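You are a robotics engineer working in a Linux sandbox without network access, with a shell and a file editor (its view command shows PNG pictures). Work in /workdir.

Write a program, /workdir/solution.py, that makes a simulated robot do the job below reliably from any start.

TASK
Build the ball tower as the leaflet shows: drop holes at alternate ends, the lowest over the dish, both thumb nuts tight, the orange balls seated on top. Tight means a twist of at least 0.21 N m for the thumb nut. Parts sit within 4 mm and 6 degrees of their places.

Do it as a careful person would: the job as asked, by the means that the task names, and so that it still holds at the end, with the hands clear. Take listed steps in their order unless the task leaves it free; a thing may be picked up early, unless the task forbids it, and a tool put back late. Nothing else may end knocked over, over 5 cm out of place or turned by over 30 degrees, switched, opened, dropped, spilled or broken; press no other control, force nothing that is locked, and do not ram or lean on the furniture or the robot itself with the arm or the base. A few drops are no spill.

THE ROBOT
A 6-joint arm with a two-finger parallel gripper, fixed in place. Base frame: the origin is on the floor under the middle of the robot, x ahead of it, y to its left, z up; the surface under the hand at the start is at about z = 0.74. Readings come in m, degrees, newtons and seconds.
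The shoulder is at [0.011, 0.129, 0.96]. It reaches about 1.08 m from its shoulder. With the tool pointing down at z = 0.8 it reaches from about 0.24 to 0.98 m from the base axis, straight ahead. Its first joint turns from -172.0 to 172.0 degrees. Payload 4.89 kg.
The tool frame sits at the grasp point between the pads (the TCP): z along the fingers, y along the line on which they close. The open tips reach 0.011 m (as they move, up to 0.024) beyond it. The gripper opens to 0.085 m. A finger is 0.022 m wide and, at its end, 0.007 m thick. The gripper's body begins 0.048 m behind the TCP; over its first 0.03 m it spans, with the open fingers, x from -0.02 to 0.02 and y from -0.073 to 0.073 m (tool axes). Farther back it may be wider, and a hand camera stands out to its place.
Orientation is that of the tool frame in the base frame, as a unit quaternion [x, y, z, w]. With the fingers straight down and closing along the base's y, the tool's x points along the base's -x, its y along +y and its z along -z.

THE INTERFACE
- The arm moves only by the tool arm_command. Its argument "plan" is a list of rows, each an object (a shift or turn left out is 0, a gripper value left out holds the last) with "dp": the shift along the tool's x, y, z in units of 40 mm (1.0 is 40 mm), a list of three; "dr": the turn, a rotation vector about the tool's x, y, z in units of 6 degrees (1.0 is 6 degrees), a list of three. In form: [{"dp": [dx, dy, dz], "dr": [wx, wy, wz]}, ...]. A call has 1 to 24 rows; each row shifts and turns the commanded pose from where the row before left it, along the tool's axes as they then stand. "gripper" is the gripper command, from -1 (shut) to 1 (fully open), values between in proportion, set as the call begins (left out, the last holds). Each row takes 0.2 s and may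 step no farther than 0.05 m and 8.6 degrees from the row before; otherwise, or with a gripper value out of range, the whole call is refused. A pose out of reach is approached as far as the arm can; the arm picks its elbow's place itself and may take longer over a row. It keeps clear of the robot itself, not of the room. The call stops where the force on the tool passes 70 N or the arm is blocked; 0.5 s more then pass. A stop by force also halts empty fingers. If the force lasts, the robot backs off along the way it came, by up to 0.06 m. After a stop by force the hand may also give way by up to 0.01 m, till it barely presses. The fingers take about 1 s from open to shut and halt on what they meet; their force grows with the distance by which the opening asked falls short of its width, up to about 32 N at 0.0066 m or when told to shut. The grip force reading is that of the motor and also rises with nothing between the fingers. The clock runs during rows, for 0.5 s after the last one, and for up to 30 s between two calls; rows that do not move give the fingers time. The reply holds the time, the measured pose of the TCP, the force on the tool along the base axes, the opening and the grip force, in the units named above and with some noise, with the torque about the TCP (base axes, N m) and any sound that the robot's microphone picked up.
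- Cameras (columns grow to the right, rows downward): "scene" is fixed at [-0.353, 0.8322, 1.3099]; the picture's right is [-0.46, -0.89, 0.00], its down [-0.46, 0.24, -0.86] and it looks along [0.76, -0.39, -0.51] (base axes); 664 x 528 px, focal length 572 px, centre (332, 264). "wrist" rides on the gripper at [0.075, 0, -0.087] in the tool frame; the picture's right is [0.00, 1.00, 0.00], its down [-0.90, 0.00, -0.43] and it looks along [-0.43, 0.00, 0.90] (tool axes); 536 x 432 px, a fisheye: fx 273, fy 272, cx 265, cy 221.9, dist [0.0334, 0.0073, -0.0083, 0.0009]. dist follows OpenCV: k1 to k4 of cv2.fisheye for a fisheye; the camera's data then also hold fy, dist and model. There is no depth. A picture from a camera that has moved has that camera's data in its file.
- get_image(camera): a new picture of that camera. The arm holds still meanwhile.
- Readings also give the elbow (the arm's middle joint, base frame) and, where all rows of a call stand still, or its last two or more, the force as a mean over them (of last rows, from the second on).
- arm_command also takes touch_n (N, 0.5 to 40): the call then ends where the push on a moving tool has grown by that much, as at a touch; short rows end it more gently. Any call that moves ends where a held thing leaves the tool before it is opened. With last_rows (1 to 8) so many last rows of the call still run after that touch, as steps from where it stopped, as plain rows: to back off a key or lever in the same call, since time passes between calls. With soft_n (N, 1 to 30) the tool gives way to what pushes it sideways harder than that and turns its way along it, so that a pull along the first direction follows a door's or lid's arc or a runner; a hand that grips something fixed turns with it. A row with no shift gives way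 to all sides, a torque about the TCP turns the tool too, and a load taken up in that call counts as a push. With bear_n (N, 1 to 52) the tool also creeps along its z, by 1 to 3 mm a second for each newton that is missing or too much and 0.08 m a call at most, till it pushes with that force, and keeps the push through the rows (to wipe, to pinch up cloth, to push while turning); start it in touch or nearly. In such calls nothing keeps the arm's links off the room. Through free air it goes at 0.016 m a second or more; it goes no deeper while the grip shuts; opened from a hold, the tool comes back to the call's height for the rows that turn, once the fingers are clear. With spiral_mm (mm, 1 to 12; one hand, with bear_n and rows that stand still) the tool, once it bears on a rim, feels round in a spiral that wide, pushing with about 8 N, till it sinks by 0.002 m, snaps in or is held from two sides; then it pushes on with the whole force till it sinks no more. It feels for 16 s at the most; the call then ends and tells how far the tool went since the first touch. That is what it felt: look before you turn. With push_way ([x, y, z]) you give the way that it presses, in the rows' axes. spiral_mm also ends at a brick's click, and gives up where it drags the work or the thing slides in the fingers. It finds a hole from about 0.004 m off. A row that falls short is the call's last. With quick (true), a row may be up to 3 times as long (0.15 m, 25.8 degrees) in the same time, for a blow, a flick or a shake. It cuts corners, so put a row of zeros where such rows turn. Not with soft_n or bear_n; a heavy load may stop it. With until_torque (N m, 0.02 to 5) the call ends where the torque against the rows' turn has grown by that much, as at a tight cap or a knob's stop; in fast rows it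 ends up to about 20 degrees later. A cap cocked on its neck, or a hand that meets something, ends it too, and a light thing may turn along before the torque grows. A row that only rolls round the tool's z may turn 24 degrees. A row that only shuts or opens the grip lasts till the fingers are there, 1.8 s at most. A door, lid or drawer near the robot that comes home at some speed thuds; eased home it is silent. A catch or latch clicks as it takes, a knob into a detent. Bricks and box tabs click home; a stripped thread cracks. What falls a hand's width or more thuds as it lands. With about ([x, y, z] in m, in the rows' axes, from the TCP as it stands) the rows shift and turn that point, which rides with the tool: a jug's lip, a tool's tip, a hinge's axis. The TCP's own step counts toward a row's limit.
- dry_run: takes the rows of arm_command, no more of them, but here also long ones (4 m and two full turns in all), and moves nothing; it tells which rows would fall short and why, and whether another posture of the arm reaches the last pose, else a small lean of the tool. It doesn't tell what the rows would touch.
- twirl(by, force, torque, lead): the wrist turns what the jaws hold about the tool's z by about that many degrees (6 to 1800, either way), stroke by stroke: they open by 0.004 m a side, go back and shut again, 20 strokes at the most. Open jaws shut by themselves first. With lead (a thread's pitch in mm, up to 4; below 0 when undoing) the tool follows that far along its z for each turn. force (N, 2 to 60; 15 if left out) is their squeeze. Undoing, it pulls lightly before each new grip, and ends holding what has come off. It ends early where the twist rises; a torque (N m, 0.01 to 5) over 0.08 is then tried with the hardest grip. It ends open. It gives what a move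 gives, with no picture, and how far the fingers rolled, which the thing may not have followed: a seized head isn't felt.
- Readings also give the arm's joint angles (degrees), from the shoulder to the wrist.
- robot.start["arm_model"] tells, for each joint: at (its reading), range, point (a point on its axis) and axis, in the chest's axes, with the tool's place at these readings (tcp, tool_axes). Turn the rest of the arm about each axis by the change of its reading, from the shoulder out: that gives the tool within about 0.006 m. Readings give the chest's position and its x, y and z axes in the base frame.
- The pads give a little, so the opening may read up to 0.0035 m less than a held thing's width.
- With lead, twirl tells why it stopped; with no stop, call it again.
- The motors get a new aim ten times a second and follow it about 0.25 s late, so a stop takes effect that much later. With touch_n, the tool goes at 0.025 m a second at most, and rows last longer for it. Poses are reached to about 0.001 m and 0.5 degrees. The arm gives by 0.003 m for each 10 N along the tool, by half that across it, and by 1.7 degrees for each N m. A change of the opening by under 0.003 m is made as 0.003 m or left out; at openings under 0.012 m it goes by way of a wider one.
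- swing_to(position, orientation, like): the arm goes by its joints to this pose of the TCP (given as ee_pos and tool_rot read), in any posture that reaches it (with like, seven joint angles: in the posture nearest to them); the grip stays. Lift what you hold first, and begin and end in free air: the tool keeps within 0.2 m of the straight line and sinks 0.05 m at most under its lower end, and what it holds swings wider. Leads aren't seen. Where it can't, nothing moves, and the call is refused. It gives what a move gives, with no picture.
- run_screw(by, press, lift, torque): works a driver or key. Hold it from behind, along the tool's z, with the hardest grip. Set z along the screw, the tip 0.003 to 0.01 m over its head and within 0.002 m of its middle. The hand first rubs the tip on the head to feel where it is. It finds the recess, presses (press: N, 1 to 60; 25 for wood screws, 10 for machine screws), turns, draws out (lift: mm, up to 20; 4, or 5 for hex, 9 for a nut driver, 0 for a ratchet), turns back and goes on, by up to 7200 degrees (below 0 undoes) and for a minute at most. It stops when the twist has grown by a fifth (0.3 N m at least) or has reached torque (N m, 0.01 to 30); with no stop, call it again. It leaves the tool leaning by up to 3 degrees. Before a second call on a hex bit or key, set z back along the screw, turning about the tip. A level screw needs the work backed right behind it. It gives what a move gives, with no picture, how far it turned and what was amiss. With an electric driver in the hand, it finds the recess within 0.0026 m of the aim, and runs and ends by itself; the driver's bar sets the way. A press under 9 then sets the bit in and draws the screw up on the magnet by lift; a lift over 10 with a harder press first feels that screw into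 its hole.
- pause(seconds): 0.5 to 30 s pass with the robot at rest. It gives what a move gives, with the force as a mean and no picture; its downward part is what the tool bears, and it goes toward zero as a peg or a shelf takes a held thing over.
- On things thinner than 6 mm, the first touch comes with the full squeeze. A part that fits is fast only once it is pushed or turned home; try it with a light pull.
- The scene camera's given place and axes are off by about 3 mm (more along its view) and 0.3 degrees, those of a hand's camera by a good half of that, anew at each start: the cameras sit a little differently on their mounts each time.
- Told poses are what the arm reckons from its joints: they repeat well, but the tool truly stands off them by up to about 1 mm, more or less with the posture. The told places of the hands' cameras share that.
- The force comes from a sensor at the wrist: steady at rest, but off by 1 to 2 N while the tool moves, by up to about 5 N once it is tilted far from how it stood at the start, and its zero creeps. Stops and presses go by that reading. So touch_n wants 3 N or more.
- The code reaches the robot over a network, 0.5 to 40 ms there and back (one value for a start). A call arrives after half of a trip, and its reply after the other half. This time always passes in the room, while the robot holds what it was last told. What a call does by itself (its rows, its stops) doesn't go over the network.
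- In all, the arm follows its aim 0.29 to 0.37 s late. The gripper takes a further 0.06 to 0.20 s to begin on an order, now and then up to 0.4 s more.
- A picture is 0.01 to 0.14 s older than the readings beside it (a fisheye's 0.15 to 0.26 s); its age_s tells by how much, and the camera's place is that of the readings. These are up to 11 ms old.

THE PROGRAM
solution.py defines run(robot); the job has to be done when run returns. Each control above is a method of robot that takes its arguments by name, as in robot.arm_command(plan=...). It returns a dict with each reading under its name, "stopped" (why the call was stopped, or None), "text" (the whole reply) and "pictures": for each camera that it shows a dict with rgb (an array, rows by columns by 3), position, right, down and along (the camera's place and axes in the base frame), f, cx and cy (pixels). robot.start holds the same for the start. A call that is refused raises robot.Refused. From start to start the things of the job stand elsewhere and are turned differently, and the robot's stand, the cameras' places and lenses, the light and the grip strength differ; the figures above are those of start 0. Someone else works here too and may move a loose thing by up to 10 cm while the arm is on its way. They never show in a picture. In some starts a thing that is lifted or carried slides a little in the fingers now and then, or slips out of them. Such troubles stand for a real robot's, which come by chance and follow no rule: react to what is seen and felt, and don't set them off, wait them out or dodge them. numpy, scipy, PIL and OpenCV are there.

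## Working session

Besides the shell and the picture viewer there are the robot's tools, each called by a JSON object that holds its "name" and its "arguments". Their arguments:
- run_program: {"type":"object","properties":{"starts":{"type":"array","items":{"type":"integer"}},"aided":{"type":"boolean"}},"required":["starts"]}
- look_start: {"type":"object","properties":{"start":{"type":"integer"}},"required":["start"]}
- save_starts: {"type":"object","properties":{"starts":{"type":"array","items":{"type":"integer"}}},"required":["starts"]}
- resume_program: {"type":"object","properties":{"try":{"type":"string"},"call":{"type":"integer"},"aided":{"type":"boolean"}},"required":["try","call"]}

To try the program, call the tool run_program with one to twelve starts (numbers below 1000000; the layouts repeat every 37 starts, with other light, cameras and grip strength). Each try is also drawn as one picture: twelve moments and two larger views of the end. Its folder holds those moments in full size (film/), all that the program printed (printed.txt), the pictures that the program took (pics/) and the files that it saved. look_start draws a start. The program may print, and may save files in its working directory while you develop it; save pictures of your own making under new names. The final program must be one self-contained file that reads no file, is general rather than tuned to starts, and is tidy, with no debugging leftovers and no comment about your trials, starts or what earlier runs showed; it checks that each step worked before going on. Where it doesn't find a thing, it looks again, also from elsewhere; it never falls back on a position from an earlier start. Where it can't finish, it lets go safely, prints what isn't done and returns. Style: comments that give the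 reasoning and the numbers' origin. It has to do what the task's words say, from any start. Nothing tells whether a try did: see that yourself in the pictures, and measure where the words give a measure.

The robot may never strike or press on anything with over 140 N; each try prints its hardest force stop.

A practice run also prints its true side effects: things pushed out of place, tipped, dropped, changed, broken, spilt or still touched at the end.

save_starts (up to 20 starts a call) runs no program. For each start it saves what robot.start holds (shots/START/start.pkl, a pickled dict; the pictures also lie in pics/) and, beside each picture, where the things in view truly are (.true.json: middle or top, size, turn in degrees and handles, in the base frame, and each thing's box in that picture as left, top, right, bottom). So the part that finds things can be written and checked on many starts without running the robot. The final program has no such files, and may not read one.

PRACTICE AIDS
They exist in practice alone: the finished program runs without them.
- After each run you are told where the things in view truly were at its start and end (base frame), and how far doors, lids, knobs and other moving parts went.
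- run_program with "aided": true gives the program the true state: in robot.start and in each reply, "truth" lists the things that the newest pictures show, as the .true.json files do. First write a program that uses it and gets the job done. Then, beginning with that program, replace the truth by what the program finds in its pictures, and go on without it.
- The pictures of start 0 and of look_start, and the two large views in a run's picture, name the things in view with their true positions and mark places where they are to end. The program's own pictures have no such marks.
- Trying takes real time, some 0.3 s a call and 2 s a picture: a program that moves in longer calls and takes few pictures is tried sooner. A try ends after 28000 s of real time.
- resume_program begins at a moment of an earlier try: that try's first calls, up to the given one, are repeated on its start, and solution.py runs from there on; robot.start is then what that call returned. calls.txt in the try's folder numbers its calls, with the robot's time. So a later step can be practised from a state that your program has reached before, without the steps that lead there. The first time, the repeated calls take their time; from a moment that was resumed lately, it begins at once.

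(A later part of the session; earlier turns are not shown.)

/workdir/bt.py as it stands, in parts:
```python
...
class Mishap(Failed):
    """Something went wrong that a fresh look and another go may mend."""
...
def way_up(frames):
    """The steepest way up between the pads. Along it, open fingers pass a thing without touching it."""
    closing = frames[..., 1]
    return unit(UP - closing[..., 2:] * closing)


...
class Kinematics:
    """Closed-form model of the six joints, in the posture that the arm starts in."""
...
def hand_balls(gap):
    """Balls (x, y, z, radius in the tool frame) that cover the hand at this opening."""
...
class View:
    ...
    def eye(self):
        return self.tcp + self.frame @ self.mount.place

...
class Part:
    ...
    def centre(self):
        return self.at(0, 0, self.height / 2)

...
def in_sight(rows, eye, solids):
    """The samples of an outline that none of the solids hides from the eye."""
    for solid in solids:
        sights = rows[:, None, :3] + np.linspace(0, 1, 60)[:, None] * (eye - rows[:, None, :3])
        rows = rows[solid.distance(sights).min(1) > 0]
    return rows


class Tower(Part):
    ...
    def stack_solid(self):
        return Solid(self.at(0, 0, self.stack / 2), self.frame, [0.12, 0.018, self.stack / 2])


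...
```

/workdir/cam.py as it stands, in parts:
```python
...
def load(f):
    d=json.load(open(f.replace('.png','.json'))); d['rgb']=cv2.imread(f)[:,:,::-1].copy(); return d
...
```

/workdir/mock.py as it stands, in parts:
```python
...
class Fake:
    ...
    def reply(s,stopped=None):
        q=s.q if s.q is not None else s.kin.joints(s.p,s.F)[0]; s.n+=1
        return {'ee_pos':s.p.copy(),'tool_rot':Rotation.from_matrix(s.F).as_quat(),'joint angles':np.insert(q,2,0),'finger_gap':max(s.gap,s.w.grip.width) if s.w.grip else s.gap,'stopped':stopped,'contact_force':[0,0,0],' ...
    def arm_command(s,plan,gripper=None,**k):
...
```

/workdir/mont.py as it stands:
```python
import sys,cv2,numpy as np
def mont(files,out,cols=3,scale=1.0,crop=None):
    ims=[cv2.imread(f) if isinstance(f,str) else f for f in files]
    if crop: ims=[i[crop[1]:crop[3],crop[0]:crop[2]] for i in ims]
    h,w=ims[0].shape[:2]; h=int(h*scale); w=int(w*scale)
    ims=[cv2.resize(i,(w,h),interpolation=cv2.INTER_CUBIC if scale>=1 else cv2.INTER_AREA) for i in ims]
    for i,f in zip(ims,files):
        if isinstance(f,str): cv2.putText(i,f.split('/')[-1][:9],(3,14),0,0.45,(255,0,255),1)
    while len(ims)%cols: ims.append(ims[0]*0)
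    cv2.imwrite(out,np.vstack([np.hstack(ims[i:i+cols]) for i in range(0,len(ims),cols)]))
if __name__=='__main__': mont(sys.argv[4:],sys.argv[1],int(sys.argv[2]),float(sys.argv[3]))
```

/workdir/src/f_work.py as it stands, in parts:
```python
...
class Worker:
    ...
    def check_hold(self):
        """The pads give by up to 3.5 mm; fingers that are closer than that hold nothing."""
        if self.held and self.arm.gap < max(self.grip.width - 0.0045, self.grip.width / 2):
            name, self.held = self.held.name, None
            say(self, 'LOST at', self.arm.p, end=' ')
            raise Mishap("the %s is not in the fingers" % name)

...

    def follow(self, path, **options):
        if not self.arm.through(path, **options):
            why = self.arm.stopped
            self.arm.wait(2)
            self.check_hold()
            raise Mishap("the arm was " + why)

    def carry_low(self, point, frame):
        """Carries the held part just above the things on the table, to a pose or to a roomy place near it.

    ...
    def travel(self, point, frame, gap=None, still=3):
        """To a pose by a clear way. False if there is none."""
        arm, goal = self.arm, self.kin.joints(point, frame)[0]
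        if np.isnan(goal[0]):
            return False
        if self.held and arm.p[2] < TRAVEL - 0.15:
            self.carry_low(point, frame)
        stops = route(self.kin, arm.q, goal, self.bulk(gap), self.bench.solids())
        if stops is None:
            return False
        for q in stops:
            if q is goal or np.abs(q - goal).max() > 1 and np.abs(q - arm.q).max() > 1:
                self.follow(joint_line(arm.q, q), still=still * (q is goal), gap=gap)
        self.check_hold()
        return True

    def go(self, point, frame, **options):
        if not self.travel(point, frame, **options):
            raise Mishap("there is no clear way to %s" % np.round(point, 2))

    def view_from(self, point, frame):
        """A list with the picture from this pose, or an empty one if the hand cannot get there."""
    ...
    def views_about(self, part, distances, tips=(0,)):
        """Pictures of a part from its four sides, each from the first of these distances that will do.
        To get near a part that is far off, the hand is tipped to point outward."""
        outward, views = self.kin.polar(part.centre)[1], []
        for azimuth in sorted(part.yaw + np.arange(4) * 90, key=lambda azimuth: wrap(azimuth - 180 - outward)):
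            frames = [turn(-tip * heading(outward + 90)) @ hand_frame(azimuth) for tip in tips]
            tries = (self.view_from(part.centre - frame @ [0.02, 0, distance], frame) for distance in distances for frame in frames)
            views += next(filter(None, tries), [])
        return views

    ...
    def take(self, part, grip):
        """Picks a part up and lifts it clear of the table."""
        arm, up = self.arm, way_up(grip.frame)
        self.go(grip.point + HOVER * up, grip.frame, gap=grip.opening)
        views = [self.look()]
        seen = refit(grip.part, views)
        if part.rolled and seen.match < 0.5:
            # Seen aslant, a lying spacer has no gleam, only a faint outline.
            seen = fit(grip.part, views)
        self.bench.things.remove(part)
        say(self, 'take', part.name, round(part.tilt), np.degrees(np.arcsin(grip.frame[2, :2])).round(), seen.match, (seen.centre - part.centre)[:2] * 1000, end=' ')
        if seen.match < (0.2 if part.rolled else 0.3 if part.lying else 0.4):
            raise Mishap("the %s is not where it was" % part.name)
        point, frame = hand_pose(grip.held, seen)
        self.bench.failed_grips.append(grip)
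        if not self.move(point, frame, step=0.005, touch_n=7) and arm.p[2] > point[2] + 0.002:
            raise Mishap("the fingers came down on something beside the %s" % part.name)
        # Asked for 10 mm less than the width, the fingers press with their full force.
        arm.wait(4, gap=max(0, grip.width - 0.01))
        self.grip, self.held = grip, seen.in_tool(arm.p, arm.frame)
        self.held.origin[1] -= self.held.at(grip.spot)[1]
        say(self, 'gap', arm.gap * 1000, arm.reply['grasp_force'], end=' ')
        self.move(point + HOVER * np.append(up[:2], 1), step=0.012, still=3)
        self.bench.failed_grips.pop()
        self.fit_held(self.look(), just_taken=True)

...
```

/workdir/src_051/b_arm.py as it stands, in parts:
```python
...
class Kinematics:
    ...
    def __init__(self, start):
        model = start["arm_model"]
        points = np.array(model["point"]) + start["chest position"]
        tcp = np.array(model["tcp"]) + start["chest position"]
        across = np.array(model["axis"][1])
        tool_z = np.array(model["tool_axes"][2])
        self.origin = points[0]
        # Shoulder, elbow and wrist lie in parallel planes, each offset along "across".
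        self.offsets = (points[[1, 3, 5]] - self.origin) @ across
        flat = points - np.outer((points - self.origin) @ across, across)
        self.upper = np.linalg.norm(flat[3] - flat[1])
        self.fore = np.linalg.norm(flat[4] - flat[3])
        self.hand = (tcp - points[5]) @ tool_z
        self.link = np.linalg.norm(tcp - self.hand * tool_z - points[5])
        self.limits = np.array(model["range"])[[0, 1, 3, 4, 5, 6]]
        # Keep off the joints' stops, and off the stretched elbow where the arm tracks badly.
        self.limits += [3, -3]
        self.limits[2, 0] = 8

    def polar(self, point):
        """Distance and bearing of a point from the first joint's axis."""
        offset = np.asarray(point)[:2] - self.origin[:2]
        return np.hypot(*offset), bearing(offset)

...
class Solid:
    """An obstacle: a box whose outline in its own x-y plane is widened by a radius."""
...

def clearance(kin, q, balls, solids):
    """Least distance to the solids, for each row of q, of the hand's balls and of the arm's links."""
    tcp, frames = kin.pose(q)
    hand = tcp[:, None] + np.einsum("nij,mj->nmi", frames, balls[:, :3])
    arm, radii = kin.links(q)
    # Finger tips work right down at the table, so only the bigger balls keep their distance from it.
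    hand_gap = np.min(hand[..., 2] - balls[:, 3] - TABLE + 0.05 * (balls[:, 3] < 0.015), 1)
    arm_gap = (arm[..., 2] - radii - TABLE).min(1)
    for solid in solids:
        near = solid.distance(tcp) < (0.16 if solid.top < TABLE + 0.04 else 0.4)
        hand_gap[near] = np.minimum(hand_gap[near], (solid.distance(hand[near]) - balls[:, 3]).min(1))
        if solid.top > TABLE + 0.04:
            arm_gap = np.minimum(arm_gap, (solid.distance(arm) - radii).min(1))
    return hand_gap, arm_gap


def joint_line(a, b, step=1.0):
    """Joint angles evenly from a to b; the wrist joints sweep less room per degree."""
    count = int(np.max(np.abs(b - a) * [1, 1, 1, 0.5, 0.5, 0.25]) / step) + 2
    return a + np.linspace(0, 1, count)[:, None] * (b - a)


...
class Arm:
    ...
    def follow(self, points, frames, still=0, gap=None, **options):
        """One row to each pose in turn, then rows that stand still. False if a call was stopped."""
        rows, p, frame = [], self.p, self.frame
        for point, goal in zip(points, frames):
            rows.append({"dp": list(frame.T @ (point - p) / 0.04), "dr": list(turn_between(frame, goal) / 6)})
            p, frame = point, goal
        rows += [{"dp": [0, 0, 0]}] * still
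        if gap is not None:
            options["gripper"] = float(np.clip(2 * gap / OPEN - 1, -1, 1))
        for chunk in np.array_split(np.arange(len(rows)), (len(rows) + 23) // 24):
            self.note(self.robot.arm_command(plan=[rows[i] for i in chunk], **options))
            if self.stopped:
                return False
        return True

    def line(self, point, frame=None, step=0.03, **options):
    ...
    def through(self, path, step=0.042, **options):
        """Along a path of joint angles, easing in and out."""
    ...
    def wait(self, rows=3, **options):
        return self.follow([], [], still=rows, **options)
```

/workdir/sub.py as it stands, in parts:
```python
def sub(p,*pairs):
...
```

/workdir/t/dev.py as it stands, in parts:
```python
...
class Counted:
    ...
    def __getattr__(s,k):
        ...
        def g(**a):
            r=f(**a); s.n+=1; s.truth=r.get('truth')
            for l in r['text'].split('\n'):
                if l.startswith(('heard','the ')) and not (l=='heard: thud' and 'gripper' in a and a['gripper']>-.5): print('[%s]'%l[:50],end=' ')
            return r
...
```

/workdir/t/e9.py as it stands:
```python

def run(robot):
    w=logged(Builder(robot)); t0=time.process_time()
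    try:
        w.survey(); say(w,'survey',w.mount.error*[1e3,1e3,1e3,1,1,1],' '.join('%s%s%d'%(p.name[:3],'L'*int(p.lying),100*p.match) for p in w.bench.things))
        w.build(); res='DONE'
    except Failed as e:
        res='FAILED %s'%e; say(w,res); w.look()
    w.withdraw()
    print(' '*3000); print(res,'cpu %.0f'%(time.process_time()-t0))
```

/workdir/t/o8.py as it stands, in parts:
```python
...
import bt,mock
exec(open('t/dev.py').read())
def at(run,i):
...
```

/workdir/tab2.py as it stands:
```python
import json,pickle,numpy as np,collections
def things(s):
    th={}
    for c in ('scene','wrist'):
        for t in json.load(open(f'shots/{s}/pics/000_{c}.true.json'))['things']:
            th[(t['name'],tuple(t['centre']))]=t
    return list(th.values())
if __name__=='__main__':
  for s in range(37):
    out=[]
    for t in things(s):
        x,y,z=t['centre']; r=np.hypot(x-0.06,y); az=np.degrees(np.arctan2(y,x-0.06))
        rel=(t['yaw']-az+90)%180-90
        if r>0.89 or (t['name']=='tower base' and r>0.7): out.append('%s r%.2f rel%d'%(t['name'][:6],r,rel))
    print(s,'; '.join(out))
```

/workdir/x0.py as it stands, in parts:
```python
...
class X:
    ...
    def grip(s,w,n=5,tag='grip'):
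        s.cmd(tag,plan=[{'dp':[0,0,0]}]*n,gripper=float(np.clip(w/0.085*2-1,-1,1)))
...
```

```bash
cd /workdir && cp -r src src_055 && python3 - <<'E'
from sub import sub
sub('src/b_arm.py',
("""        # Keep off the joints' stops, and off the stretched elbow where the arm tracks badly.
        self.limits += [3, -3]
        self.limits[2, 0] = 8
""","""        # Keep off the joints' stops, and off the stretched elbow where the arm tracks badly.
        # At 123 degrees of the first joint, the shoulder meets the robot's mast.
        self.limits += [3, -3]
        self.limits[2, 0], self.limits[0, 1] = 8, 121
"""),
("""def clearance(kin, q, balls, solids):""","""# The robot's own mast behind its right shoulder, as dry_run outlines it.
MAST = Solid([-0.097, -0.176, 1.2], np.eye(3), [0, 0, 0.5], 0.03)


def clearance(kin, q, balls, solids):"""),
("""    for solid in solids:
        near = solid""","""    for solid in [MAST, *solids]:
        near = solid"""),
('''then rows that stand still. False if a call was stopped."""''','''then rows that stand still. False if a call was stopped or fell short."""'''),
("""            if self.stopped:
                return False
        return True
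""","""            if self.stopped or "out of reach" in self.reply["text"] and np.linalg.norm(self.p - points[chunk[-1]]) > 0.004:
                return False
        return True
"""),
("""        rows += [{"dp": [0, 0, 0]}] * still
""","""        rows, points = rows + [{"dp": [0, 0, 0]}] * still, [*points, *[p] * still]
"""))
sub('src/f_work.py',
("""    def follow(self, path, **options):
        if not self.arm.through(path, **options):
            why = self.arm.stopped
            self.arm.wait(2)
            self.check_hold()
            raise Mishap("the arm was " + why)
""","""    def follow(self, path, **options):
        \"\"\"Along a path in free air. False if the arm could not reach its end.\"\"\"
        arrived, why = self.arm.through(path, **options), self.arm.stopped
        if why:
            self.arm.wait(2)
            self.check_hold()
            raise Mishap("the arm was " + why)
        return arrived
"""),
("""        if stops is None:
            return False
        for q in stops:
            if q is goal or np.abs(q - goal).max() > 1 and np.abs(q - arm.q).max() > 1:
                self.follow(joint_line(arm.q, q), still=still * (q is goal), gap=gap)
        self.check_hold()
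        return True
""","""        arrived = bool(stops) and all(self.follow(joint_line(arm.q, q), still=still * (q is goal), gap=gap) for q in stops
                                      if q is goal or min(np.abs(q - other).max() for other in (goal, arm.q)) > 1)
        self.check_hold()
        return arrived
"""),
("""        To get near a part that is far off, the hand is tipped to point outward.\"\"\"
        outward, views = self.kin.polar(part.centre)[1], []
""","""        To get near a part that is far off, the hand is tipped to point outward.\"\"\"
        outward, views = self.kin.polar(part.centre)[1], []
        in_the_way = [self.bench.base.stack_solid()] * (part.kind != "base")
"""),
("""            tries = (self.view_from(part.centre - frame @ [0.02, 0, distance], frame) for distance in distances for frame in frames)
""","""            poses = [(part.centre - frame @ [0.02, 0, distance], frame) for distance in distances for frame in frames]
            tries = (self.view_from(point, frame) for point, frame in poses
                     if len(in_sight(part.centre[None], point + frame @ self.mount.place, in_the_way)))
"""),
("""        arm, up = self.arm, way_up(grip.frame)
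        self.go(""","""        arm, up = self.arm, way_up(grip.frame)
        self.bench.failed_grips.append(grip)        # till it has proved good
        self.go("""),
("""        self.bench.failed_grips.append(grip)
        if not self.move""","""        if not self.move"""))
sub('t/dev.py',("l.startswith(('heard','the '))","l.startswith(('heard','the ','out of'))"))
sub('mock.py',("return {'ee_pos'","return {'text':'','ee_pos'"))
E
./build.sh t/dev.py t/e9.py && (python3 mock.py 61 30 13 > /tmp/m1.txt & python3 mock.py 0 38 39 > /tmp/m2.txt; wait; cat /tmp/m1.txt /tmp/m2.txt); grep -h "out of reach" -r runs/054*/printed.txt | head -3 | cut -c1-400
```

```text
61 L24 ok 1072s cpu23 low 16 mean 238 rest 153 max 200 red(-20,-3) down gree(32,0)
30 L30 ok 1108s cpu22 low 19 mean 202 rest 128 max 198 yell(0,24W) down
13 L13 ok 1073s cpu17 low 20 mean 196 rest 126 max 241 down
0 L0 ok 1087s cpu17 low 15 mean 195 rest 121 max 190 spacL(45,0) down
38 L1 ok 1115s cpu23 low 20 mean 234 rest 122 max 188 bar(0,-18) down
39 L2 ok 1076s cpu15 low 20 mean 179 rest 160 max 287 down ball(32,0)
>> time_s: 528.2 ee_pos: [0.0453, -0.433, 1.0475] tool_rot: [0.424, 0.906, 0.014, 0.003] contact_force: [0.1, 0.1, 0.2] torque: [0.01, 0.02, 0.01] finger_gap: 0.05 grasp_force: 0.0 joint angles: [-110.3, -8.6, 0.0, 111.6, 101.4, 89.5, -60.2] elbow: [0.089, 0.0571, 1.3801] out of reach, approached as far as the arm can: row 9 (row 9: the arm would meet the robot's body; short by 0.012 m and 2.0 deg
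>> time_s: 530.8 ee_pos: [0.0073, -0.4475, 0.9543] tool_rot: [0.381, 0.924, 0.007, -0.001] contact_force: [0.2, 0.2, 0.5] torque: [0.0, 0.04, 0.01] finger_gap: 0.05 grasp_force: 0.1 joint angles: [-114.0, -1.5, 0.0, 120.0, 117.7, 90.1, -69.2] elbow: [0.0711, 0.007, 1.3852] out of reach, approached as far as the arm can: row 10 (row 10: the arm would meet the robot's body; short by 0.009 m and 0.0 
>> time_s: 531.7 ee_pos: [0.0074, -0.4475, 0.9544] tool_rot: [0.381, 0.924, 0.007, -0.001] contact_force: [-0.2, 0.0, 0.6] torque: [0.02, -0.02, 0.03] finger_gap: 0.05 grasp_force: 0.1 joint angles: [-114.0, -1.5, 0.0, 120.0, 117.7, 90.1, -69.1] elbow: [0.0711, 0.007, 1.3852] out of reach, approached as far as the arm can: row 1 (row 1: the arm would meet the robot's body; short by 0.011 m and 1.0
```

```bash
cd /workdir && python3 - <<'E'
import sys,pickle; sys.path.insert(0,'/workdir')
from off import *
st=pickle.load(open('shots/24/start.pkl','rb')); kin=Kinematics(st)
print(clearance(kin,np.array([[-110.3,-8.6,111.6,101.4,89.5,-60.2],[-114,-1.5,120,117.7,90.1,-69.2]]),hand_balls(.05),[])[1]*1000)
E
```

```text
[  2.64 -12.85]
```

{"name": "run_program", "arguments": {"starts": [135,74,75,76,77,79,80,81,83,121,85,86], "aided": true}}

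```text
start 135: the program ran to its end; ended at 1380 s after 488 calls; force stops 0; side effects: none; picture: runs/056_start135/film.png
truly, at the start (base frame, m): tower base middle [0.282, -0.492, 0.851], turned 106.0 degrees; catch dish middle [0.679, -0.768, 0.748], turned 64.0 degrees; metal spacer middle [0.513, -0.519, 0.752], turned 61.0 degrees; metal spacer middle [0.351, -0.771, 0.752], turned 18.0 degrees; red tower ramp middle [0.061, -0.946, 0.747], turned 161.0 degrees; metal spacer middle [0.44, -0.584, 0.752], turned 76.0 degrees; metal spacer middle [0.393, -0.703, 0.752], turned -79.0 degrees; yellow tower ramp middle [0.061, -0.757, 0.747], turned -180.0 degrees; metal spacer middle [0.616, -0.727, 0.752], turned 143.0 degrees; metal spacer middle [0.762, -0.554, 0.752], turned -119.0 degrees; green tower ramp middle [-0.032, -0.422, 0.747], turned 144.0 degrees; metal spacer middle [0.534, -0.576, 0.76], turned 66.0 degrees; metal spacer middle [0.456, -0.531, 0.752], turned -174.0 degrees; blue tower ramp middle [0.061, -0.637, 0.747], turned -19.0 degrees; top bar middle [0.036, -0.822, 0.754], turned 177.0 degrees; orange ball middle [0.737, -0.5, 0.749], turned -118.0 degrees
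truly, at the end (base frame, m): tower base middle [0.282, -0.492, 0.851], turned 106.0 degrees; catch dish middle [0.263, -0.426, 0.769], turned -84.0 degrees; metal spacer middle [0.252, -0.388, 0.773], turned 41.0 degrees; metal spacer middle [0.252, -0.388, 0.851], turned 13.0 degrees; red tower ramp middle [0.282, -0.492, 0.792], turned 106.0 degrees; metal spacer middle [0.312, -0.595, 0.812], turned 84.0 degrees; metal spacer middle [0.311, -0.595, 0.851], turned -86.0 degrees; yellow tower ramp middle [0.282, -0.492, 0.831], turned -74.0 degrees; metal spacer middle [0.252, -0.387, 0.89], turned 114.0 degrees; metal spacer middle [0.312, -0.596, 0.89], turned -145.0 degrees; green tower ramp middle [0.283, -0.492, 0.87], turned 106.0 degrees; metal spacer middle [0.252, -0.388, 0.812], turned 32.0 degrees; metal spacer middle [0.311, -0.595, 0.773], turned 171.0 degrees; blue tower ramp middle [0.282, -0.491, 0.909], turned -74.0 degrees; top bar middle [0.282, -0.491, 0.93], turned 106.0 degrees; orange ball middle [0.299, -0.551, 0.951], turned -147.0 degrees
                                                                                                                                                                                                                                                                                                                                                                                                                                                                                                                                                                                                                                                                                                                                                                                                                                                                                                                                                                                                                                                                                                                                                                                                                                                                                                                                                                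                                                                                                                                                                                                                                                                                                                                                                                                                                                                                                                                                                                                                                                                                                                                                                                                                                                                                                                                                                                                                                                                                                                                                                                                                       
DONE cpu 54

start 74: the program ran to its end; ended at 460 s after 230 calls; force stops 0; side effects: none; picture: runs/056_start74/film.png
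truly, at the start (base frame, m): tower base middle [0.527, 0.424, 0.851], turned -46.0 degrees; catch dish middle [0.351, 0.789, 0.748], turned 38.0 degrees; metal spacer middle [0.359, 0.61, 0.748], turned 124.0 degrees; metal spacer middle [0.269, 0.573, 0.76], turned -137.0 degrees; red tower ramp middle [0.54, 0.079, 0.747], turned -59.0 degrees; metal spacer middle [0.362, 0.368, 0.752], turned -95.0 degrees; metal spacer middle [0.614, 0.477, 0.752], turned -74.0 degrees; yellow tower ramp middle [0.788, 0.355, 0.747], turned -44.0 degrees; metal spacer middle [0.471, 0.599, 0.752], turned 177.0 degrees; metal spacer middle [0.259, 0.52, 0.76], turned 31.0 degrees; green tower ramp middle [0.682, 0.116, 0.747], turned 133.0 degrees; metal spacer middle [0.587, 0.535, 0.752], turned -3.0 degrees; metal spacer middle [0.448, 0.323, 0.752], turned 173.0 degrees; blue tower ramp middle [0.724, 0.226, 0.747], turned 129.0 degrees; top bar middle [0.837, 0.509, 0.754], turned -178.0 degrees; orange ball middle [0.16, 0.778, 0.749], turned 72.0 degrees
truly, at the end (base frame, m): tower base middle [0.527, 0.424, 0.851], turned -47.0 degrees; catch dish middle [0.574, 0.375, 0.769], turned 68.0 degrees; metal spacer middle [0.359, 0.61, 0.748], turned 124.0 degrees; metal spacer middle [0.269, 0.573, 0.76], turned -137.0 degrees; red tower ramp middle [0.569, 0.127, 0.747], turned -45.0 degrees; metal spacer middle [0.452, 0.503, 0.773], turned -95.0 degrees; metal spacer middle [0.614, 0.477, 0.752], turned -74.0 degrees; yellow tower ramp middle [0.788, 0.355, 0.747], turned -44.0 degrees; metal spacer middle [0.471, 0.599, 0.752], turned 177.0 degrees; metal spacer middle [0.259, 0.52, 0.76], turned 31.0 degrees; green tower ramp middle [0.682, 0.116, 0.747],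 turned 133.0 degrees; metal spacer middle [0.587, 0.535, 0.752], turned -3.0 degrees; metal spacer middle [0.601, 0.346, 0.773], turned -172.0 degrees; blue tower ramp middle [0.724, 0.226, 0.747], turned 129.0 degrees; top bar middle [0.837, 0.509, 0.754], turned -178.0 degrees; orange ball middle [0.16, 0.778, 0.749], turned 72.0 degrees
                                                                                                                                                                                                                                                                                                                                                                                                                                                                                                                                                                                                                                                                                                                                                                                                                                                                                                                                                                                                                                                                                                                                                                                                                                                                                                                                                                                                                                                                                                                                                                                                                                                                                                                                                                                                                                                                                                                                                                                                                                                                                                                                         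                                                                                                                                                                                                                                                                                                                                                                                                     
FAILED the tower's base is nowhere to be seen cpu 62

start 75: the program ran to its end; ended at 1577 s after 596 calls; force stops 0; side effects: none; picture: runs/056_start75/film.png
truly, at the start (base frame, m): tower base middle [0.695, 0.389, 0.851], turned -148.0 degrees; catch dish middle [0.453, 0.737, 0.748], turned 134.0 degrees; metal spacer middle [0.449, 0.6, 0.76], turned 21.0 degrees; metal spacer middle [0.372, 0.759, 0.752], turned 134.0 degrees; red tower ramp middle [0.817, 0.214, 0.747], turned -49.0 degrees; metal spacer middle [0.346, 0.409, 0.752], turned -63.0 degrees; metal spacer middle [0.601, 0.514, 0.752], turned -35.0 degrees; yellow tower ramp middle [0.924, 0.3, 0.747], turned -44.0 degrees; metal spacer middle [0.529, 0.71, 0.752], turned 100.0 degrees; metal spacer middle [0.314, 0.497, 0.752], turned 18.0 degrees; green tower ramp middle [0.667, 0.054, 0.747], turned 174.0 degrees; metal spacer middle [0.604, 0.459, 0.752], turned -125.0 degrees; metal spacer middle [0.564, 0.417, 0.752], turned -32.0 degrees; blue tower ramp middle [0.868, 0.271, 0.747], turned 131.0 degrees; top bar middle [0.977, 0.467, 0.754], turned -5.0 degrees; orange ball middle [0.2, 0.603, 0.749], turned -144.0 degrees
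truly, at the end (base frame, m): tower base middle [0.695, 0.391, 0.851], turned -149.0 degrees; catch dish middle [0.637, 0.355, 0.769], turned 151.0 degrees; metal spacer middle [0.787, 0.447, 0.851], turned -6.0 degrees; metal spacer middle [0.787, 0.447, 0.89], turned 176.0 degrees; red tower ramp middle [0.695, 0.391, 0.792], turned -149.0 degrees; metal spacer middle [0.787, 0.447, 0.773], turned -65.0 degrees; metal spacer middle [0.602, 0.335, 0.851], turned -34.0 degrees; yellow tower ramp middle [0.694, 0.39, 0.831], turned 31.0 degrees; metal spacer middle [0.603, 0.335, 0.89], turned 81.0 degrees; metal spacer middle [0.603, 0.334, 0.773], turned 12.0 degrees; green tower ramp middle [0.695, 0.391, 0.87], turned -149.0 degrees; metal spacer middle [0.602, 0.335, 0.812], turned -160.0 degrees; metal spacer middle [0.787, 0.447, 0.812], turned -54.0 degrees; blue tower ramp middle [0.694, 0.391, 0.909], turned 31.0 degrees; top bar middle [0.695, 0.391, 0.931], turned -149.0 degrees; orange ball middle [0.748, 0.423, 0.951], turned -173.0 degrees
                                                                                                                                                                                                                                                                                                                                                                                                                                                                                                                                                                                                                                                                                                                                                                                                                                                                                                                                                                                                                                                                                                                                                                                                                                                                                                                                                                             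                                                                                                                                                                                                                                                                                                                                                                                                                                                                                                                                                                                                                                                                                                                                                                                                                                                                                                                                                                                                                                                                                                                                                                                                          
DONE cpu 70

start 76: the program ran to its end; ended at 1464 s after 560 calls; force stops 0; side effects: none; picture: runs/056_start76/film.png
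truly, at the start (base frame, m): tower base middle [0.369, 0.372, 0.851], turned -123.0 degrees; catch dish middle [0.307, 0.831, 0.748], turned 79.0 degrees; metal spacer middle [0.224, 0.467, 0.752], turned -144.0 degrees; metal spacer middle [0.521, 0.509, 0.752], turned -179.0 degrees; red tower ramp middle [0.716, 0.264, 0.747], turned -47.0 degrees; metal spacer middle [0.468, 0.645, 0.752], turned -132.0 degrees; metal spacer middle [0.592, 0.44, 0.752], turned 78.0 degrees; yellow tower ramp middle [0.793, 0.445, 0.747], turned 133.0 degrees; metal spacer middle [0.285, 0.616, 0.76], turned 119.0 degrees; metal spacer middle [0.158, 0.699, 0.752], turned -131.0 degrees; green tower ramp middle [0.578, 0.279, 0.747], turned 141.0 degrees; metal spacer middle [0.353, 0.493, 0.752], turned 37.0 degrees; metal spacer middle [0.119, 0.8, 0.752], turned 25.0 degrees; blue tower ramp middle [0.751, 0.368, 0.747], turned 132.0 degrees; top bar middle [0.678, 0.568, 0.754], turned 38.0 degrees; orange ball middle [0.245, 0.523, 0.749], turned -13.0 degrees
truly, at the end (base frame, m): tower base middle [0.37, 0.372, 0.851], turned -123.0 degrees; catch dish middle [0.333, 0.315, 0.769], turned 167.0 degrees; metal spacer middle [0.428, 0.463, 0.773], turned 174.0 degrees; metal spacer middle [0.31, 0.282, 0.812], turned 170.0 degrees; red tower ramp middle [0.37, 0.373, 0.792], turned -123.0 degrees; metal spacer middle [0.429, 0.462, 0.89], turned -129.0 degrees; metal spacer middle [0.429, 0.463, 0.851], turned 99.0 degrees; yellow tower ramp middle [0.37, 0.372, 0.831], turned 57.0 degrees; metal spacer middle [0.429, 0.462, 0.812], turned 90.0 degrees; metal spacer middle [0.31, 0.282, 0.851], turned -93.0 degrees; green tower ramp middle [0.369, 0.373, 0.87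], turned -123.0 degrees; metal spacer middle [0.31, 0.282, 0.773], turned -9.0 degrees; metal spacer middle [0.31, 0.282, 0.89], turned -30.0 degrees; blue tower ramp middle [0.37, 0.373, 0.909], turned 57.0 degrees; top bar middle [0.37, 0.372, 0.931], turned -123.0 degrees; orange ball middle [0.382, 0.391, 0.951], turned -46.0 degrees
                                                                                                                                                                                                                                                                                                                                                                                                                                                                                                                                                                                                                                                                                                                                                                                                                                                                                                                                                                                                                                                                                                                                                                                                                                                                                                                                                                                                                                                                                                                                                                                                                                                                                                                                                                                                                                                                                                                                                                                                                                                                                                                                           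                                                                                                                                                                                                                                                                                                                                                                                                                                            
DONE cpu 56

start 77: the program ran to its end; ended at 1466 s after 560 calls; force stops 0; side effects: none; picture: runs/056_start77/film.png
truly, at the start (base frame, m): tower base middle [0.604, 0.381, 0.851], turned 137.0 degrees; catch dish middle [0.412, 0.738, 0.748], turned 133.0 degrees; metal spacer middle [0.448, 0.333, 0.752], turned 20.0 degrees; metal spacer middle [0.394, 0.527, 0.76], turned 42.0 degrees; red tower ramp middle [0.632, 0.07, 0.747], turned 171.0 degrees; metal spacer middle [0.378, 0.698, 0.752], turned -35.0 degrees; metal spacer middle [0.47, 0.38, 0.752], turned 136.0 degrees; yellow tower ramp middle [0.903, 0.243, 0.747], turned 147.0 degrees; metal spacer middle [0.669, 0.512, 0.752], turned -24.0 degrees; metal spacer middle [0.253, 0.413, 0.752], turned -17.0 degrees; green tower ramp middle [0.78, 0.124, 0.747], turned 127.0 degrees; metal spacer middle [0.503, 0.249, 0.752], turned -157.0 degrees; metal spacer middle [0.456, 0.684, 0.752], turned -89.0 degrees; blue tower ramp middle [0.967, 0.411, 0.747], turned 167.0 degrees; top bar middle [0.792, 0.501, 0.754], turned -143.0 degrees; orange ball middle [0.312, 0.578, 0.755], turned 135.0 degrees
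truly, at the end (base frame, m): tower base middle [0.604, 0.381, 0.851], turned 137.0 degrees; catch dish middle [0.554, 0.427, 0.769], turned 74.0 degrees; metal spacer middle [0.683, 0.307, 0.812], turned -3.0 degrees; metal spacer middle [0.683, 0.308, 0.851], turned 8.0 degrees; red tower ramp middle [0.604, 0.381, 0.792], turned 137.0 degrees; metal spacer middle [0.525, 0.454, 0.851], turned -72.0 degrees; metal spacer middle [0.525, 0.454, 0.812], turned 138.0 degrees; yellow tower ramp middle [0.604, 0.382, 0.831], turned -43.0 degrees; metal spacer middle [0.524, 0.455, 0.89], turned -47.0 degrees; green tower ramp middle [0.604, 0.381, 0.87], turned 137.0 degrees; metal spacer middle [0.525, 0.454, 0.773], turned -169.0 degrees; metal spacer middle [0.683, 0.308, 0.89], turned -118.0 degrees; blue tower ramp middle [0.603, 0.382, 0.909], turned -43.0 degrees; top bar middle [0.603, 0.382, 0.93], turned 137.0 degrees; orange ball middle [0.649, 0.339, 0.951], turned 32.0 degrees; orange ball middle [0.619, 0.367, 0.951], turned 135.0 degrees
                                                                                                                                                                                                                                                                                                                                                                                                                                                                                                                                                                                                                                                                                                                                                                                                                                                                                                                                                                                                                                                                                                                                                                                                                                                                                                                                                                                  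                                                                                                                                                                                                                                                                                                                                                                                                                                                                                                                                                                                                                                                                                                                                                                                                                                                                                                                                                                                                                                                                                                                                                                                                     
DONE cpu 65

start 79: the program ran to its end; ended at 1482 s after 538 calls; force stops 0; side effects: none; picture: runs/056_start79/film.png
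truly, at the start (base frame, m): tower base middle [0.559, 0.226, 0.851], turned 25.0 degrees; catch dish middle [0.444, 0.715, 0.748], turned -44.0 degrees; metal spacer middle [0.562, 0.413, 0.752], turned -52.0 degrees; metal spacer middle [0.472, 0.474, 0.76], turned 155.0 degrees; red tower ramp middle [0.853, 0.138, 0.747], turned -39.0 degrees; metal spacer middle [0.635, 0.435, 0.752], turned 155.0 degrees; metal spacer middle [0.726, 0.312, 0.752], turned -114.0 degrees; yellow tower ramp middle [0.967, 0.434, 0.747], turned 127.0 degrees; metal spacer middle [0.477, 0.302, 0.752], turned -118.0 degrees; metal spacer middle [0.297, 0.514, 0.752], turned -140.0 degrees; green tower ramp middle [0.667, 0.051, 0.747], turned -146.0 degrees; metal spacer middle [0.339, 0.507, 0.748], turned 139.0 degrees; metal spacer middle [0.418, 0.262, 0.752], turned 167.0 degrees; blue tower ramp middle [0.866, 0.231, 0.747], turned -47.0 degrees; top bar middle [1.04, 0.199, 0.754], turned 149.0 degrees; orange ball middle [0.457, 0.374, 0.749], turned 74.0 degrees
truly, at the end (base frame, m): tower base middle [0.559, 0.226, 0.851], turned 25.0 degrees; catch dish middle [0.62, 0.255, 0.769], turned 56.0 degrees; metal spacer middle [0.462, 0.18, 0.851], turned -59.0 degrees; metal spacer middle [0.657, 0.272, 0.812], turned 148.0 degrees; red tower ramp middle [0.559, 0.225, 0.792], turned 25.0 degrees; metal spacer middle [0.657, 0.272, 0.851], turned 132.0 degrees; metal spacer middle [0.461, 0.18, 0.89], turned -111.0 degrees; yellow tower ramp middle [0.559, 0.225, 0.831], turned -155.0 degrees; metal spacer middle [0.657, 0.272, 0.773], turned -106.0 degrees; metal spacer middle [0.462, 0.179, 0.812], turned -156.0 degrees; green tower ramp middle [0.559, 0.225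, 0.87], turned 25.0 degrees; metal spacer middle [0.657, 0.271, 0.89], turned 167.0 degrees; metal spacer middle [0.461, 0.179, 0.773], turned 164.0 degrees; blue tower ramp middle [0.56, 0.225, 0.909], turned -155.0 degrees; top bar middle [0.559, 0.225, 0.93], turned 25.0 degrees; orange ball middle [0.503, 0.199, 0.951], turned 25.0 degrees
                                                                                                                                                                                                                                                                                                                                                                                                                                                                                                                                                                                                                                                                                                                                                                                                                                                                                                                                                                                                                                                                                                                                                                                                                                                                                                                                                                                                                                                                                                                                                                                                                                                                                                                                                                                                                                                                                                                                                                                                                                                                                                                                     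                                                                                                                                                                                                                                                                                                                                                                                                                                                 
DONE cpu 104

start 80: the program ran to its end; ended at 1528 s after 562 calls; force stops 0; side effects: none; picture: runs/056_start80/film.png
truly, at the start (base frame, m): tower base middle [0.561, 0.392, 0.851], turned -44.0 degrees; catch dish middle [0.343, 0.78, 0.748], turned 0.0 degrees; metal spacer middle [0.31, 0.692, 0.76], turned 120.0 degrees; metal spacer middle [0.228, 0.658, 0.752], turned -13.0 degrees; red tower ramp middle [0.913, 0.431, 0.747], turned -51.0 degrees; metal spacer middle [0.489, 0.298, 0.752], turned 3.0 degrees; metal spacer middle [0.672, 0.492, 0.752], turned 142.0 degrees; yellow tower ramp middle [0.837, 0.317, 0.747], turned -50.0 degrees; metal spacer middle [0.389, 0.739, 0.752], turned 105.0 degrees; metal spacer middle [0.24, 0.719, 0.752], turned 29.0 degrees; green tower ramp middle [0.522, 0.174, 0.747], turned -135.0 degrees; metal spacer middle [0.403, 0.441, 0.752], turned -119.0 degrees; metal spacer middle [0.615, 0.452, 0.752], turned -77.0 degrees; blue tower ramp middle [0.775, 0.198, 0.747], turned 127.0 degrees; top bar middle [0.851, 0.397, 0.754], turned 137.0 degrees; orange ball middle [0.167, 0.587, 0.749], turned -106.0 degrees
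truly, at the end (base frame, m): tower base middle [0.561, 0.392, 0.851], turned -44.0 degrees; catch dish middle [0.61, 0.345, 0.769], turned 92.0 degrees; metal spacer middle [0.482, 0.466, 0.851], turned 85.0 degrees; metal spacer middle [0.483, 0.467, 0.812], turned -79.0 degrees; red tower ramp middle [0.56, 0.392, 0.792], turned -44.0 degrees; metal spacer middle [0.482, 0.467, 0.773], turned 57.0 degrees; metal spacer middle [0.482, 0.466, 0.89], turned 138.0 degrees; yellow tower ramp middle [0.561, 0.392, 0.831], turned 136.0 degrees; metal spacer middle [0.639, 0.318, 0.89], turned 62.0 degrees; metal spacer middle [0.639, 0.318, 0.851], turned -21.0 degrees; green tower ramp middle [0.561, 0.393, 0.87], turned -44.0 degrees; metal spacer middle [0.639, 0.318, 0.812], turned -83.0 degrees; blue tower ramp middle [0.561, 0.391, 0.909], turned 137.0 degrees; top bar middle [0.561, 0.392, 0.931], turned -43.0 degrees; orange ball middle [0.516, 0.434, 0.951], turned 151.0 degrees; orange ball middle [0.545, 0.407, 0.951], turned -113.0 degrees
                                                                                                                                                                                                                                                                                                                                                                                                                                                                                                                                                                                                                                                                                                                                                                                                                                                                                                                                                                                                                                                                                                                                                                                                                                                                                                                                                                                   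                                                                                                                                                                                                                                                                                                                                                                                                                                                                                                                                                                                                                                                                                                                                                                                                                                                                                                                                                                                                                                                                                                                                                                                                    
DONE cpu 60

start 81: the program ran to its end; ended at 1450 s after 538 calls; force stops 0; side effects: none; picture: runs/056_start81/film.png
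truly, at the start (base frame, m): tower base middle [0.378, 0.404, 0.851], turned -136.0 degrees; catch dish middle [0.408, 0.757, 0.748], turned 158.0 degrees; metal spacer middle [0.598, 0.462, 0.752], turned -104.0 degrees; metal spacer middle [0.381, 0.672, 0.76], turned -63.0 degrees; red tower ramp middle [0.748, 0.193, 0.747], turned -44.0 degrees; metal spacer middle [0.497, 0.407, 0.752], turned -7.0 degrees; metal spacer middle [0.27, 0.569, 0.748], turned 139.0 degrees; yellow tower ramp middle [0.818, 0.327, 0.747], turned 132.0 degrees; metal spacer middle [0.554, 0.54, 0.752], turned -139.0 degrees; metal spacer middle [0.164, 0.537, 0.752], turned -141.0 degrees; green tower ramp middle [0.601, 0.243, 0.747], turned -44.0 degrees; metal spacer middle [0.184, 0.727, 0.752], turned 129.0 degrees; metal spacer middle [0.634, 0.393, 0.752], turned 84.0 degrees; blue tower ramp middle [0.765, 0.277, 0.747], turned 131.0 degrees; top bar middle [0.859, 0.452, 0.754], turned -40.0 degrees; orange ball middle [0.255, 0.454, 0.749], turned -176.0 degrees
truly, at the end (base frame, m): tower base middle [0.378, 0.404, 0.851], turned -136.0 degrees; catch dish middle [0.33, 0.357, 0.769], turned -172.0 degrees; metal spacer middle [0.3, 0.328, 0.812], turned -103.0 degrees; metal spacer middle [0.455, 0.479, 0.89], turned -65.0 degrees; red tower ramp middle [0.379, 0.404, 0.792], turned -135.0 degrees; metal spacer middle [0.301, 0.328, 0.773], turned -16.0 degrees; metal spacer middle [0.301, 0.328, 0.89], turned 99.0 degrees; yellow tower ramp middle [0.378, 0.403, 0.831], turned 44.0 degrees; metal spacer middle [0.456, 0.479, 0.851], turned -108.0 degrees; metal spacer middle [0.455, 0.479, 0.773], turned -151.0 degrees; green tower ramp middle [0.379, 0.404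, 0.87], turned -136.0 degrees; metal spacer middle [0.3, 0.328, 0.851], turned 97.0 degrees; metal spacer middle [0.456, 0.479, 0.812], turned 114.0 degrees; blue tower ramp middle [0.378, 0.403, 0.909], turned 44.0 degrees; top bar middle [0.378, 0.403, 0.931], turned -136.0 degrees; orange ball middle [0.394, 0.419, 0.951], turned 178.0 degrees
                                                                                                                                                                                                                                                                                                                                                                                                                                                                                                                                                                                                                                                                                                                                                                                                                                                                                                                                                                                                                                                                                                                                                                                                                                                                                                                                                                                                                                                                                                                                                                                                                                                                                                                                                                                                                                                                                                                                                                                                                                                                                                                                  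                                                                                                                                                                                                                                                                                                                                                                                                                                                     
DONE cpu 56

start 83: the program ran to its end; ended at 2000 s after 721 calls; force stops 0; side effects: none; picture: runs/056_start83/film.png
truly, at the start (base frame, m): tower base middle [0.575, 0.378, 0.851], turned -141.0 degrees; catch dish middle [0.364, 0.847, 0.748], turned -79.0 degrees; metal spacer middle [0.516, 0.539, 0.752], turned -97.0 degrees; metal spacer middle [0.38, 0.431, 0.752], turned 7.0 degrees; red tower ramp middle [0.949, 0.536, 0.747], turned -51.0 degrees; metal spacer middle [0.479, 0.411, 0.752], turned -128.0 degrees; metal spacer middle [0.199, 0.765, 0.752], turned 177.0 degrees; yellow tower ramp middle [0.821, 0.302, 0.747], turned -54.0 degrees; metal spacer middle [0.284, 0.555, 0.748], turned -45.0 degrees; metal spacer middle [0.505, 0.486, 0.752], turned -51.0 degrees; green tower ramp middle [0.685, 0.117, 0.747], turned -149.0 degrees; metal spacer middle [0.256, 0.542, 0.752], turned -135.0 degrees; metal spacer middle [0.444, 0.488, 0.752], turned 81.0 degrees; blue tower ramp middle [0.606, 0.253, 0.747], turned -139.0 degrees; top bar middle [0.893, 0.444, 0.754], turned -47.0 degrees; orange ball middle [0.172, 0.656, 0.749], turned 10.0 degrees
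truly, at the end (base frame, m): tower base middle [0.575, 0.377, 0.851], turned -141.0 degrees; catch dish middle [0.523, 0.334, 0.769], turned 36.0 degrees; metal spacer middle [0.492, 0.309, 0.851], turned -114.0 degrees; metal spacer middle [0.659, 0.446, 0.773], turned 32.0 degrees; red tower ramp middle [0.576, 0.377, 0.792], turned -141.0 degrees; metal spacer middle [0.658, 0.446, 0.851], turned 171.0 degrees; metal spacer middle [0.659, 0.445, 0.89], turned 128.0 degrees; yellow tower ramp middle [0.575, 0.377, 0.831], turned 39.0 degrees; metal spacer middle [0.491, 0.309, 0.89], turned 4.0 degrees; metal spacer middle [0.491, 0.309, 0.812], turned -26.0 degrees; green tower ramp middle [0.575, 0.378, 0.87], turned -141.0 degrees; metal spacer middle [0.492, 0.309, 0.773], turned -145.0 degrees; metal spacer middle [0.659, 0.446, 0.812], turned 27.0 degrees; blue tower ramp middle [0.575, 0.377, 0.909], turned 39.0 degrees; top bar middle [0.575, 0.378, 0.93], turned -141.0 degrees; orange ball middle [0.623, 0.417, 0.951], turned -11.0 degrees
                                                                                                                                                                                                                                                                                                                                                                                                                                                                                                                                                                                                                                                                                                                                                                                                                                                                                                                                                                                                                                                                                                                                                                                                                                                                                                                                                                               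                                                                                                                                                                                                                                                                                                                                                                                                                                                                                                                                                                                                                                                                                                                                                                                                                                                                                                                                                                                                                                                                                                                                                                                                       
DONE cpu 187

start 121: the program ran to its end; ended at 1018 s after 482 calls; force stops 0; side effects: none; picture: runs/056_start121/film.png
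truly, at the start (base frame, m): tower base middle [0.54, 0.406, 0.851], turned -45.0 degrees; catch dish middle [0.38, 0.798, 0.748], turned 21.0 degrees; metal spacer middle [0.277, 0.375, 0.752], turned 129.0 degrees; metal spacer middle [0.273, 0.641, 0.76], turned 1.0 degrees; red tower ramp middle [0.772, 0.173, 0.747], turned -43.0 degrees; metal spacer middle [0.192, 0.493, 0.752], turned 14.0 degrees; metal spacer middle [0.42, 0.362, 0.752], turned -56.0 degrees; yellow tower ramp middle [0.836, 0.231, 0.747], turned -50.0 degrees; metal spacer middle [0.452, 0.685, 0.752], turned 61.0 degrees; metal spacer middle [0.455, 0.537, 0.752], turned -105.0 degrees; green tower ramp middle [0.613, 0.018, 0.747], turned -65.0 degrees; metal spacer middle [0.391, 0.517, 0.76], turned -78.0 degrees; metal spacer middle [0.477, 0.657, 0.752], turned 131.0 degrees; blue tower ramp middle [0.649, 0.489, 0.747], turned -19.0 degrees; top bar middle [0.937, 0.378, 0.754], turned -73.0 degrees; orange ball middle [0.247, 0.716, 0.749], turned -146.0 degrees
truly, at the end (base frame, m): tower base middle [0.489, 0.483, 0.851], turned -122.0 degrees; catch dish middle [0.453, 0.426, 0.769], turned 14.0 degrees; metal spacer middle [0.547, 0.574, 0.773], turned 30.0 degrees; metal spacer middle [0.431, 0.392, 0.851], turned -108.0 degrees; red tower ramp middle [0.489, 0.483, 0.792], turned -122.0 degrees; metal spacer middle [0.547, 0.575, 0.812], turned -81.0 degrees; metal spacer middle [0.431, 0.392, 0.773], turned -135.0 degrees; yellow tower ramp middle [0.489, 0.483, 0.831], turned 58.0 degrees; metal spacer middle [0.431, 0.392, 0.89], turned -70.0 degrees; metal spacer middle [0.547, 0.574, 0.851], turned -108.0 degrees; green tower ramp middle [0.489, 0.483, 0.87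], turned -122.0 degrees; metal spacer middle [0.431, 0.392, 0.812], turned 161.0 degrees; metal spacer middle [0.547, 0.575, 0.89], turned 5.0 degrees; blue tower ramp middle [0.44, 0.499, 0.919], turned 85.0 degrees; top bar middle [0.937, 0.378, 0.754], turned -73.0 degrees; orange ball middle [0.247, 0.716, 0.749], turned -146.0 degrees
                                                                                                                                                                                                                                                                                                                                                                                                                                                                                                                                                                                                                                                                                                                                                                                                                                                                                                                                                                                                                                                                                                                                                                                                                                                                                                                                                                                                                                                                                                                                                                                                                                                                                                                                                                                                                                                                                                                                                                                                                                                                                                                                         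                                                                                                                                                                                                                                                                                                                                                                                                                     
FAILED no blue is to be seen cpu 109

start 85: the program ran to its end; ended at 1462 s after 523 calls; force stops 0; side effects: none; picture: runs/056_start85/film.png
truly, at the start (base frame, m): tower base middle [0.491, 0.412, 0.851], turned 8.0 degrees; catch dish middle [0.398, 0.857, 0.748], turned -140.0 degrees; metal spacer middle [0.357, 0.801, 0.752], turned 116.0 degrees; metal spacer middle [0.531, 0.619, 0.752], turned 60.0 degrees; red tower ramp middle [0.725, 0.249, 0.747], turned -69.0 degrees; metal spacer middle [0.246, 0.505, 0.752], turned 150.0 degrees; metal spacer middle [0.459, 0.647, 0.748], turned -63.0 degrees; yellow tower ramp middle [0.87, 0.627, 0.747], turned -58.0 degrees; metal spacer middle [0.38, 0.769, 0.752], turned -23.0 degrees; metal spacer middle [0.655, 0.505, 0.752], turned -97.0 degrees; green tower ramp middle [0.801, 0.429, 0.747], turned 140.0 degrees; metal spacer middle [0.623, 0.552, 0.752], turned -174.0 degrees; metal spacer middle [0.576, 0.697, 0.752], turned -103.0 degrees; blue tower ramp middle [0.772, 0.364, 0.747], turned 138.0 degrees; top bar middle [0.825, 0.524, 0.754], turned -34.0 degrees; orange ball middle [0.193, 0.571, 0.749], turned 70.0 degrees
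truly, at the end (base frame, m): tower base middle [0.49, 0.412, 0.851], turned 8.0 degrees; catch dish middle [0.558, 0.422, 0.769], turned -162.0 degrees; metal spacer middle [0.598, 0.427, 0.851], turned 106.0 degrees; metal spacer middle [0.597, 0.426, 0.773], turned 19.0 degrees; red tower ramp middle [0.49, 0.412, 0.792], turned 8.0 degrees; metal spacer middle [0.384, 0.397, 0.773], turned 127.0 degrees; metal spacer middle [0.597, 0.426, 0.89], turned 143.0 degrees; yellow tower ramp middle [0.49, 0.411, 0.831], turned -172.0 degrees; metal spacer middle [0.384, 0.397, 0.851], turned -73.0 degrees; metal spacer middle [0.384, 0.397, 0.812], turned -67.0 degrees; green tower ramp middle [0.49, 0.411, 0.87], turned 8.0 degrees; metal spacer middle [0.597, 0.426, 0.812], turned -147.0 degrees; metal spacer middle [0.384, 0.397, 0.89], turned -128.0 degrees; blue tower ramp middle [0.491, 0.411, 0.909], turned -172.0 degrees; top bar middle [0.49, 0.411, 0.931], turned 8.0 degrees; orange ball middle [0.468, 0.408, 0.951], turned 19.0 degrees
                                                                                                                                                                                                                                                                                                                                                                                                                                                                                                                                                                                                                                                                                                                                                                                                                                                                                                                                                                                                                                                                                                                                                                                                                                                                                                                                                                                       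                                                                                                                                                                                                                                                                                                                                                                                                                                                                                                                                                                                                                                                                                                                                                                                                                                                                                                                                                                                                                                                                                                                                                                                                
DONE cpu 76

start 86: the program ran to its end; ended at 1977 s after 750 calls; force stops 0; side effects: none; picture: runs/056_start86/film.png
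truly, at the start (base frame, m): tower base middle [0.77, 0.37, 0.851], turned -131.0 degrees; catch dish middle [0.473, 0.706, 0.748], turned 46.0 degrees; metal spacer middle [0.416, 0.748, 0.752], turned 100.0 degrees; metal spacer middle [0.235, 0.535, 0.752], turned -13.0 degrees; red tower ramp middle [0.792, 0.043, 0.747], turned 79.0 degrees; metal spacer middle [0.388, 0.294, 0.752], turned -163.0 degrees; metal spacer middle [0.331, 0.327, 0.752], turned 115.0 degrees; yellow tower ramp middle [0.94, 0.221, 0.747], turned -47.0 degrees; metal spacer middle [0.25, 0.591, 0.752], turned 3.0 degrees; metal spacer middle [0.359, 0.405, 0.752], turned -5.0 degrees; green tower ramp middle [0.644, 0.232, 0.747], turned -46.0 degrees; metal spacer middle [0.383, 0.624, 0.76], turned -21.0 degrees; metal spacer middle [0.552, 0.355, 0.752], turned -104.0 degrees; blue tower ramp middle [0.884, 0.193, 0.747], turned 137.0 degrees; top bar middle [1.007, 0.304, 0.754], turned -70.0 degrees; orange ball middle [0.356, 0.537, 0.755], turned 135.0 degrees
truly, at the end (base frame, m): tower base middle [0.73, 0.365, 0.851], turned -134.0 degrees; catch dish middle [0.683, 0.316, 0.769], turned 9.0 degrees; metal spacer middle [0.656, 0.288, 0.851], turned -2.0 degrees; metal spacer middle [0.656, 0.288, 0.812], turned -57.0 degrees; red tower ramp middle [0.73, 0.365, 0.792], turned -134.0 degrees; metal spacer middle [0.656, 0.288, 0.773], turned 148.0 degrees; metal spacer middle [0.804, 0.443, 0.773], turned 80.0 degrees; yellow tower ramp middle [0.73, 0.366, 0.831], turned 46.0 degrees; metal spacer middle [0.656, 0.287, 0.89], turned 121.0 degrees; metal spacer middle [0.805, 0.444, 0.812], turned -35.0 degrees; green tower ramp middle [0.731, 0.366, 0.87], turned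 -134.0 degrees; metal spacer middle [0.805, 0.443, 0.851], turned -57.0 degrees; metal spacer middle [0.805, 0.443, 0.89], turned -45.0 degrees; blue tower ramp middle [0.73, 0.365, 0.909], turned 46.0 degrees; top bar middle [0.73, 0.365, 0.931], turned -134.0 degrees; orange ball middle [0.773, 0.41, 0.951], turned 135.0 degrees
                                                                                                                                                                                                                                                                                                                                                                                                                                                                                                                                                                                                                                                                                                                                                                                                                                                                                                                                                                                                                                                                                                                                                                                                                                                                                                                                                                                                                                                                                                                                                                                                                                                                                                                                                                                                                                                                                                                                                                                                                                                                                                                                                  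                                                                                                                                                                                                                                                                                                                                                                                  
FAILED the funnel lies where the hand cannot get at it cpu 112
```

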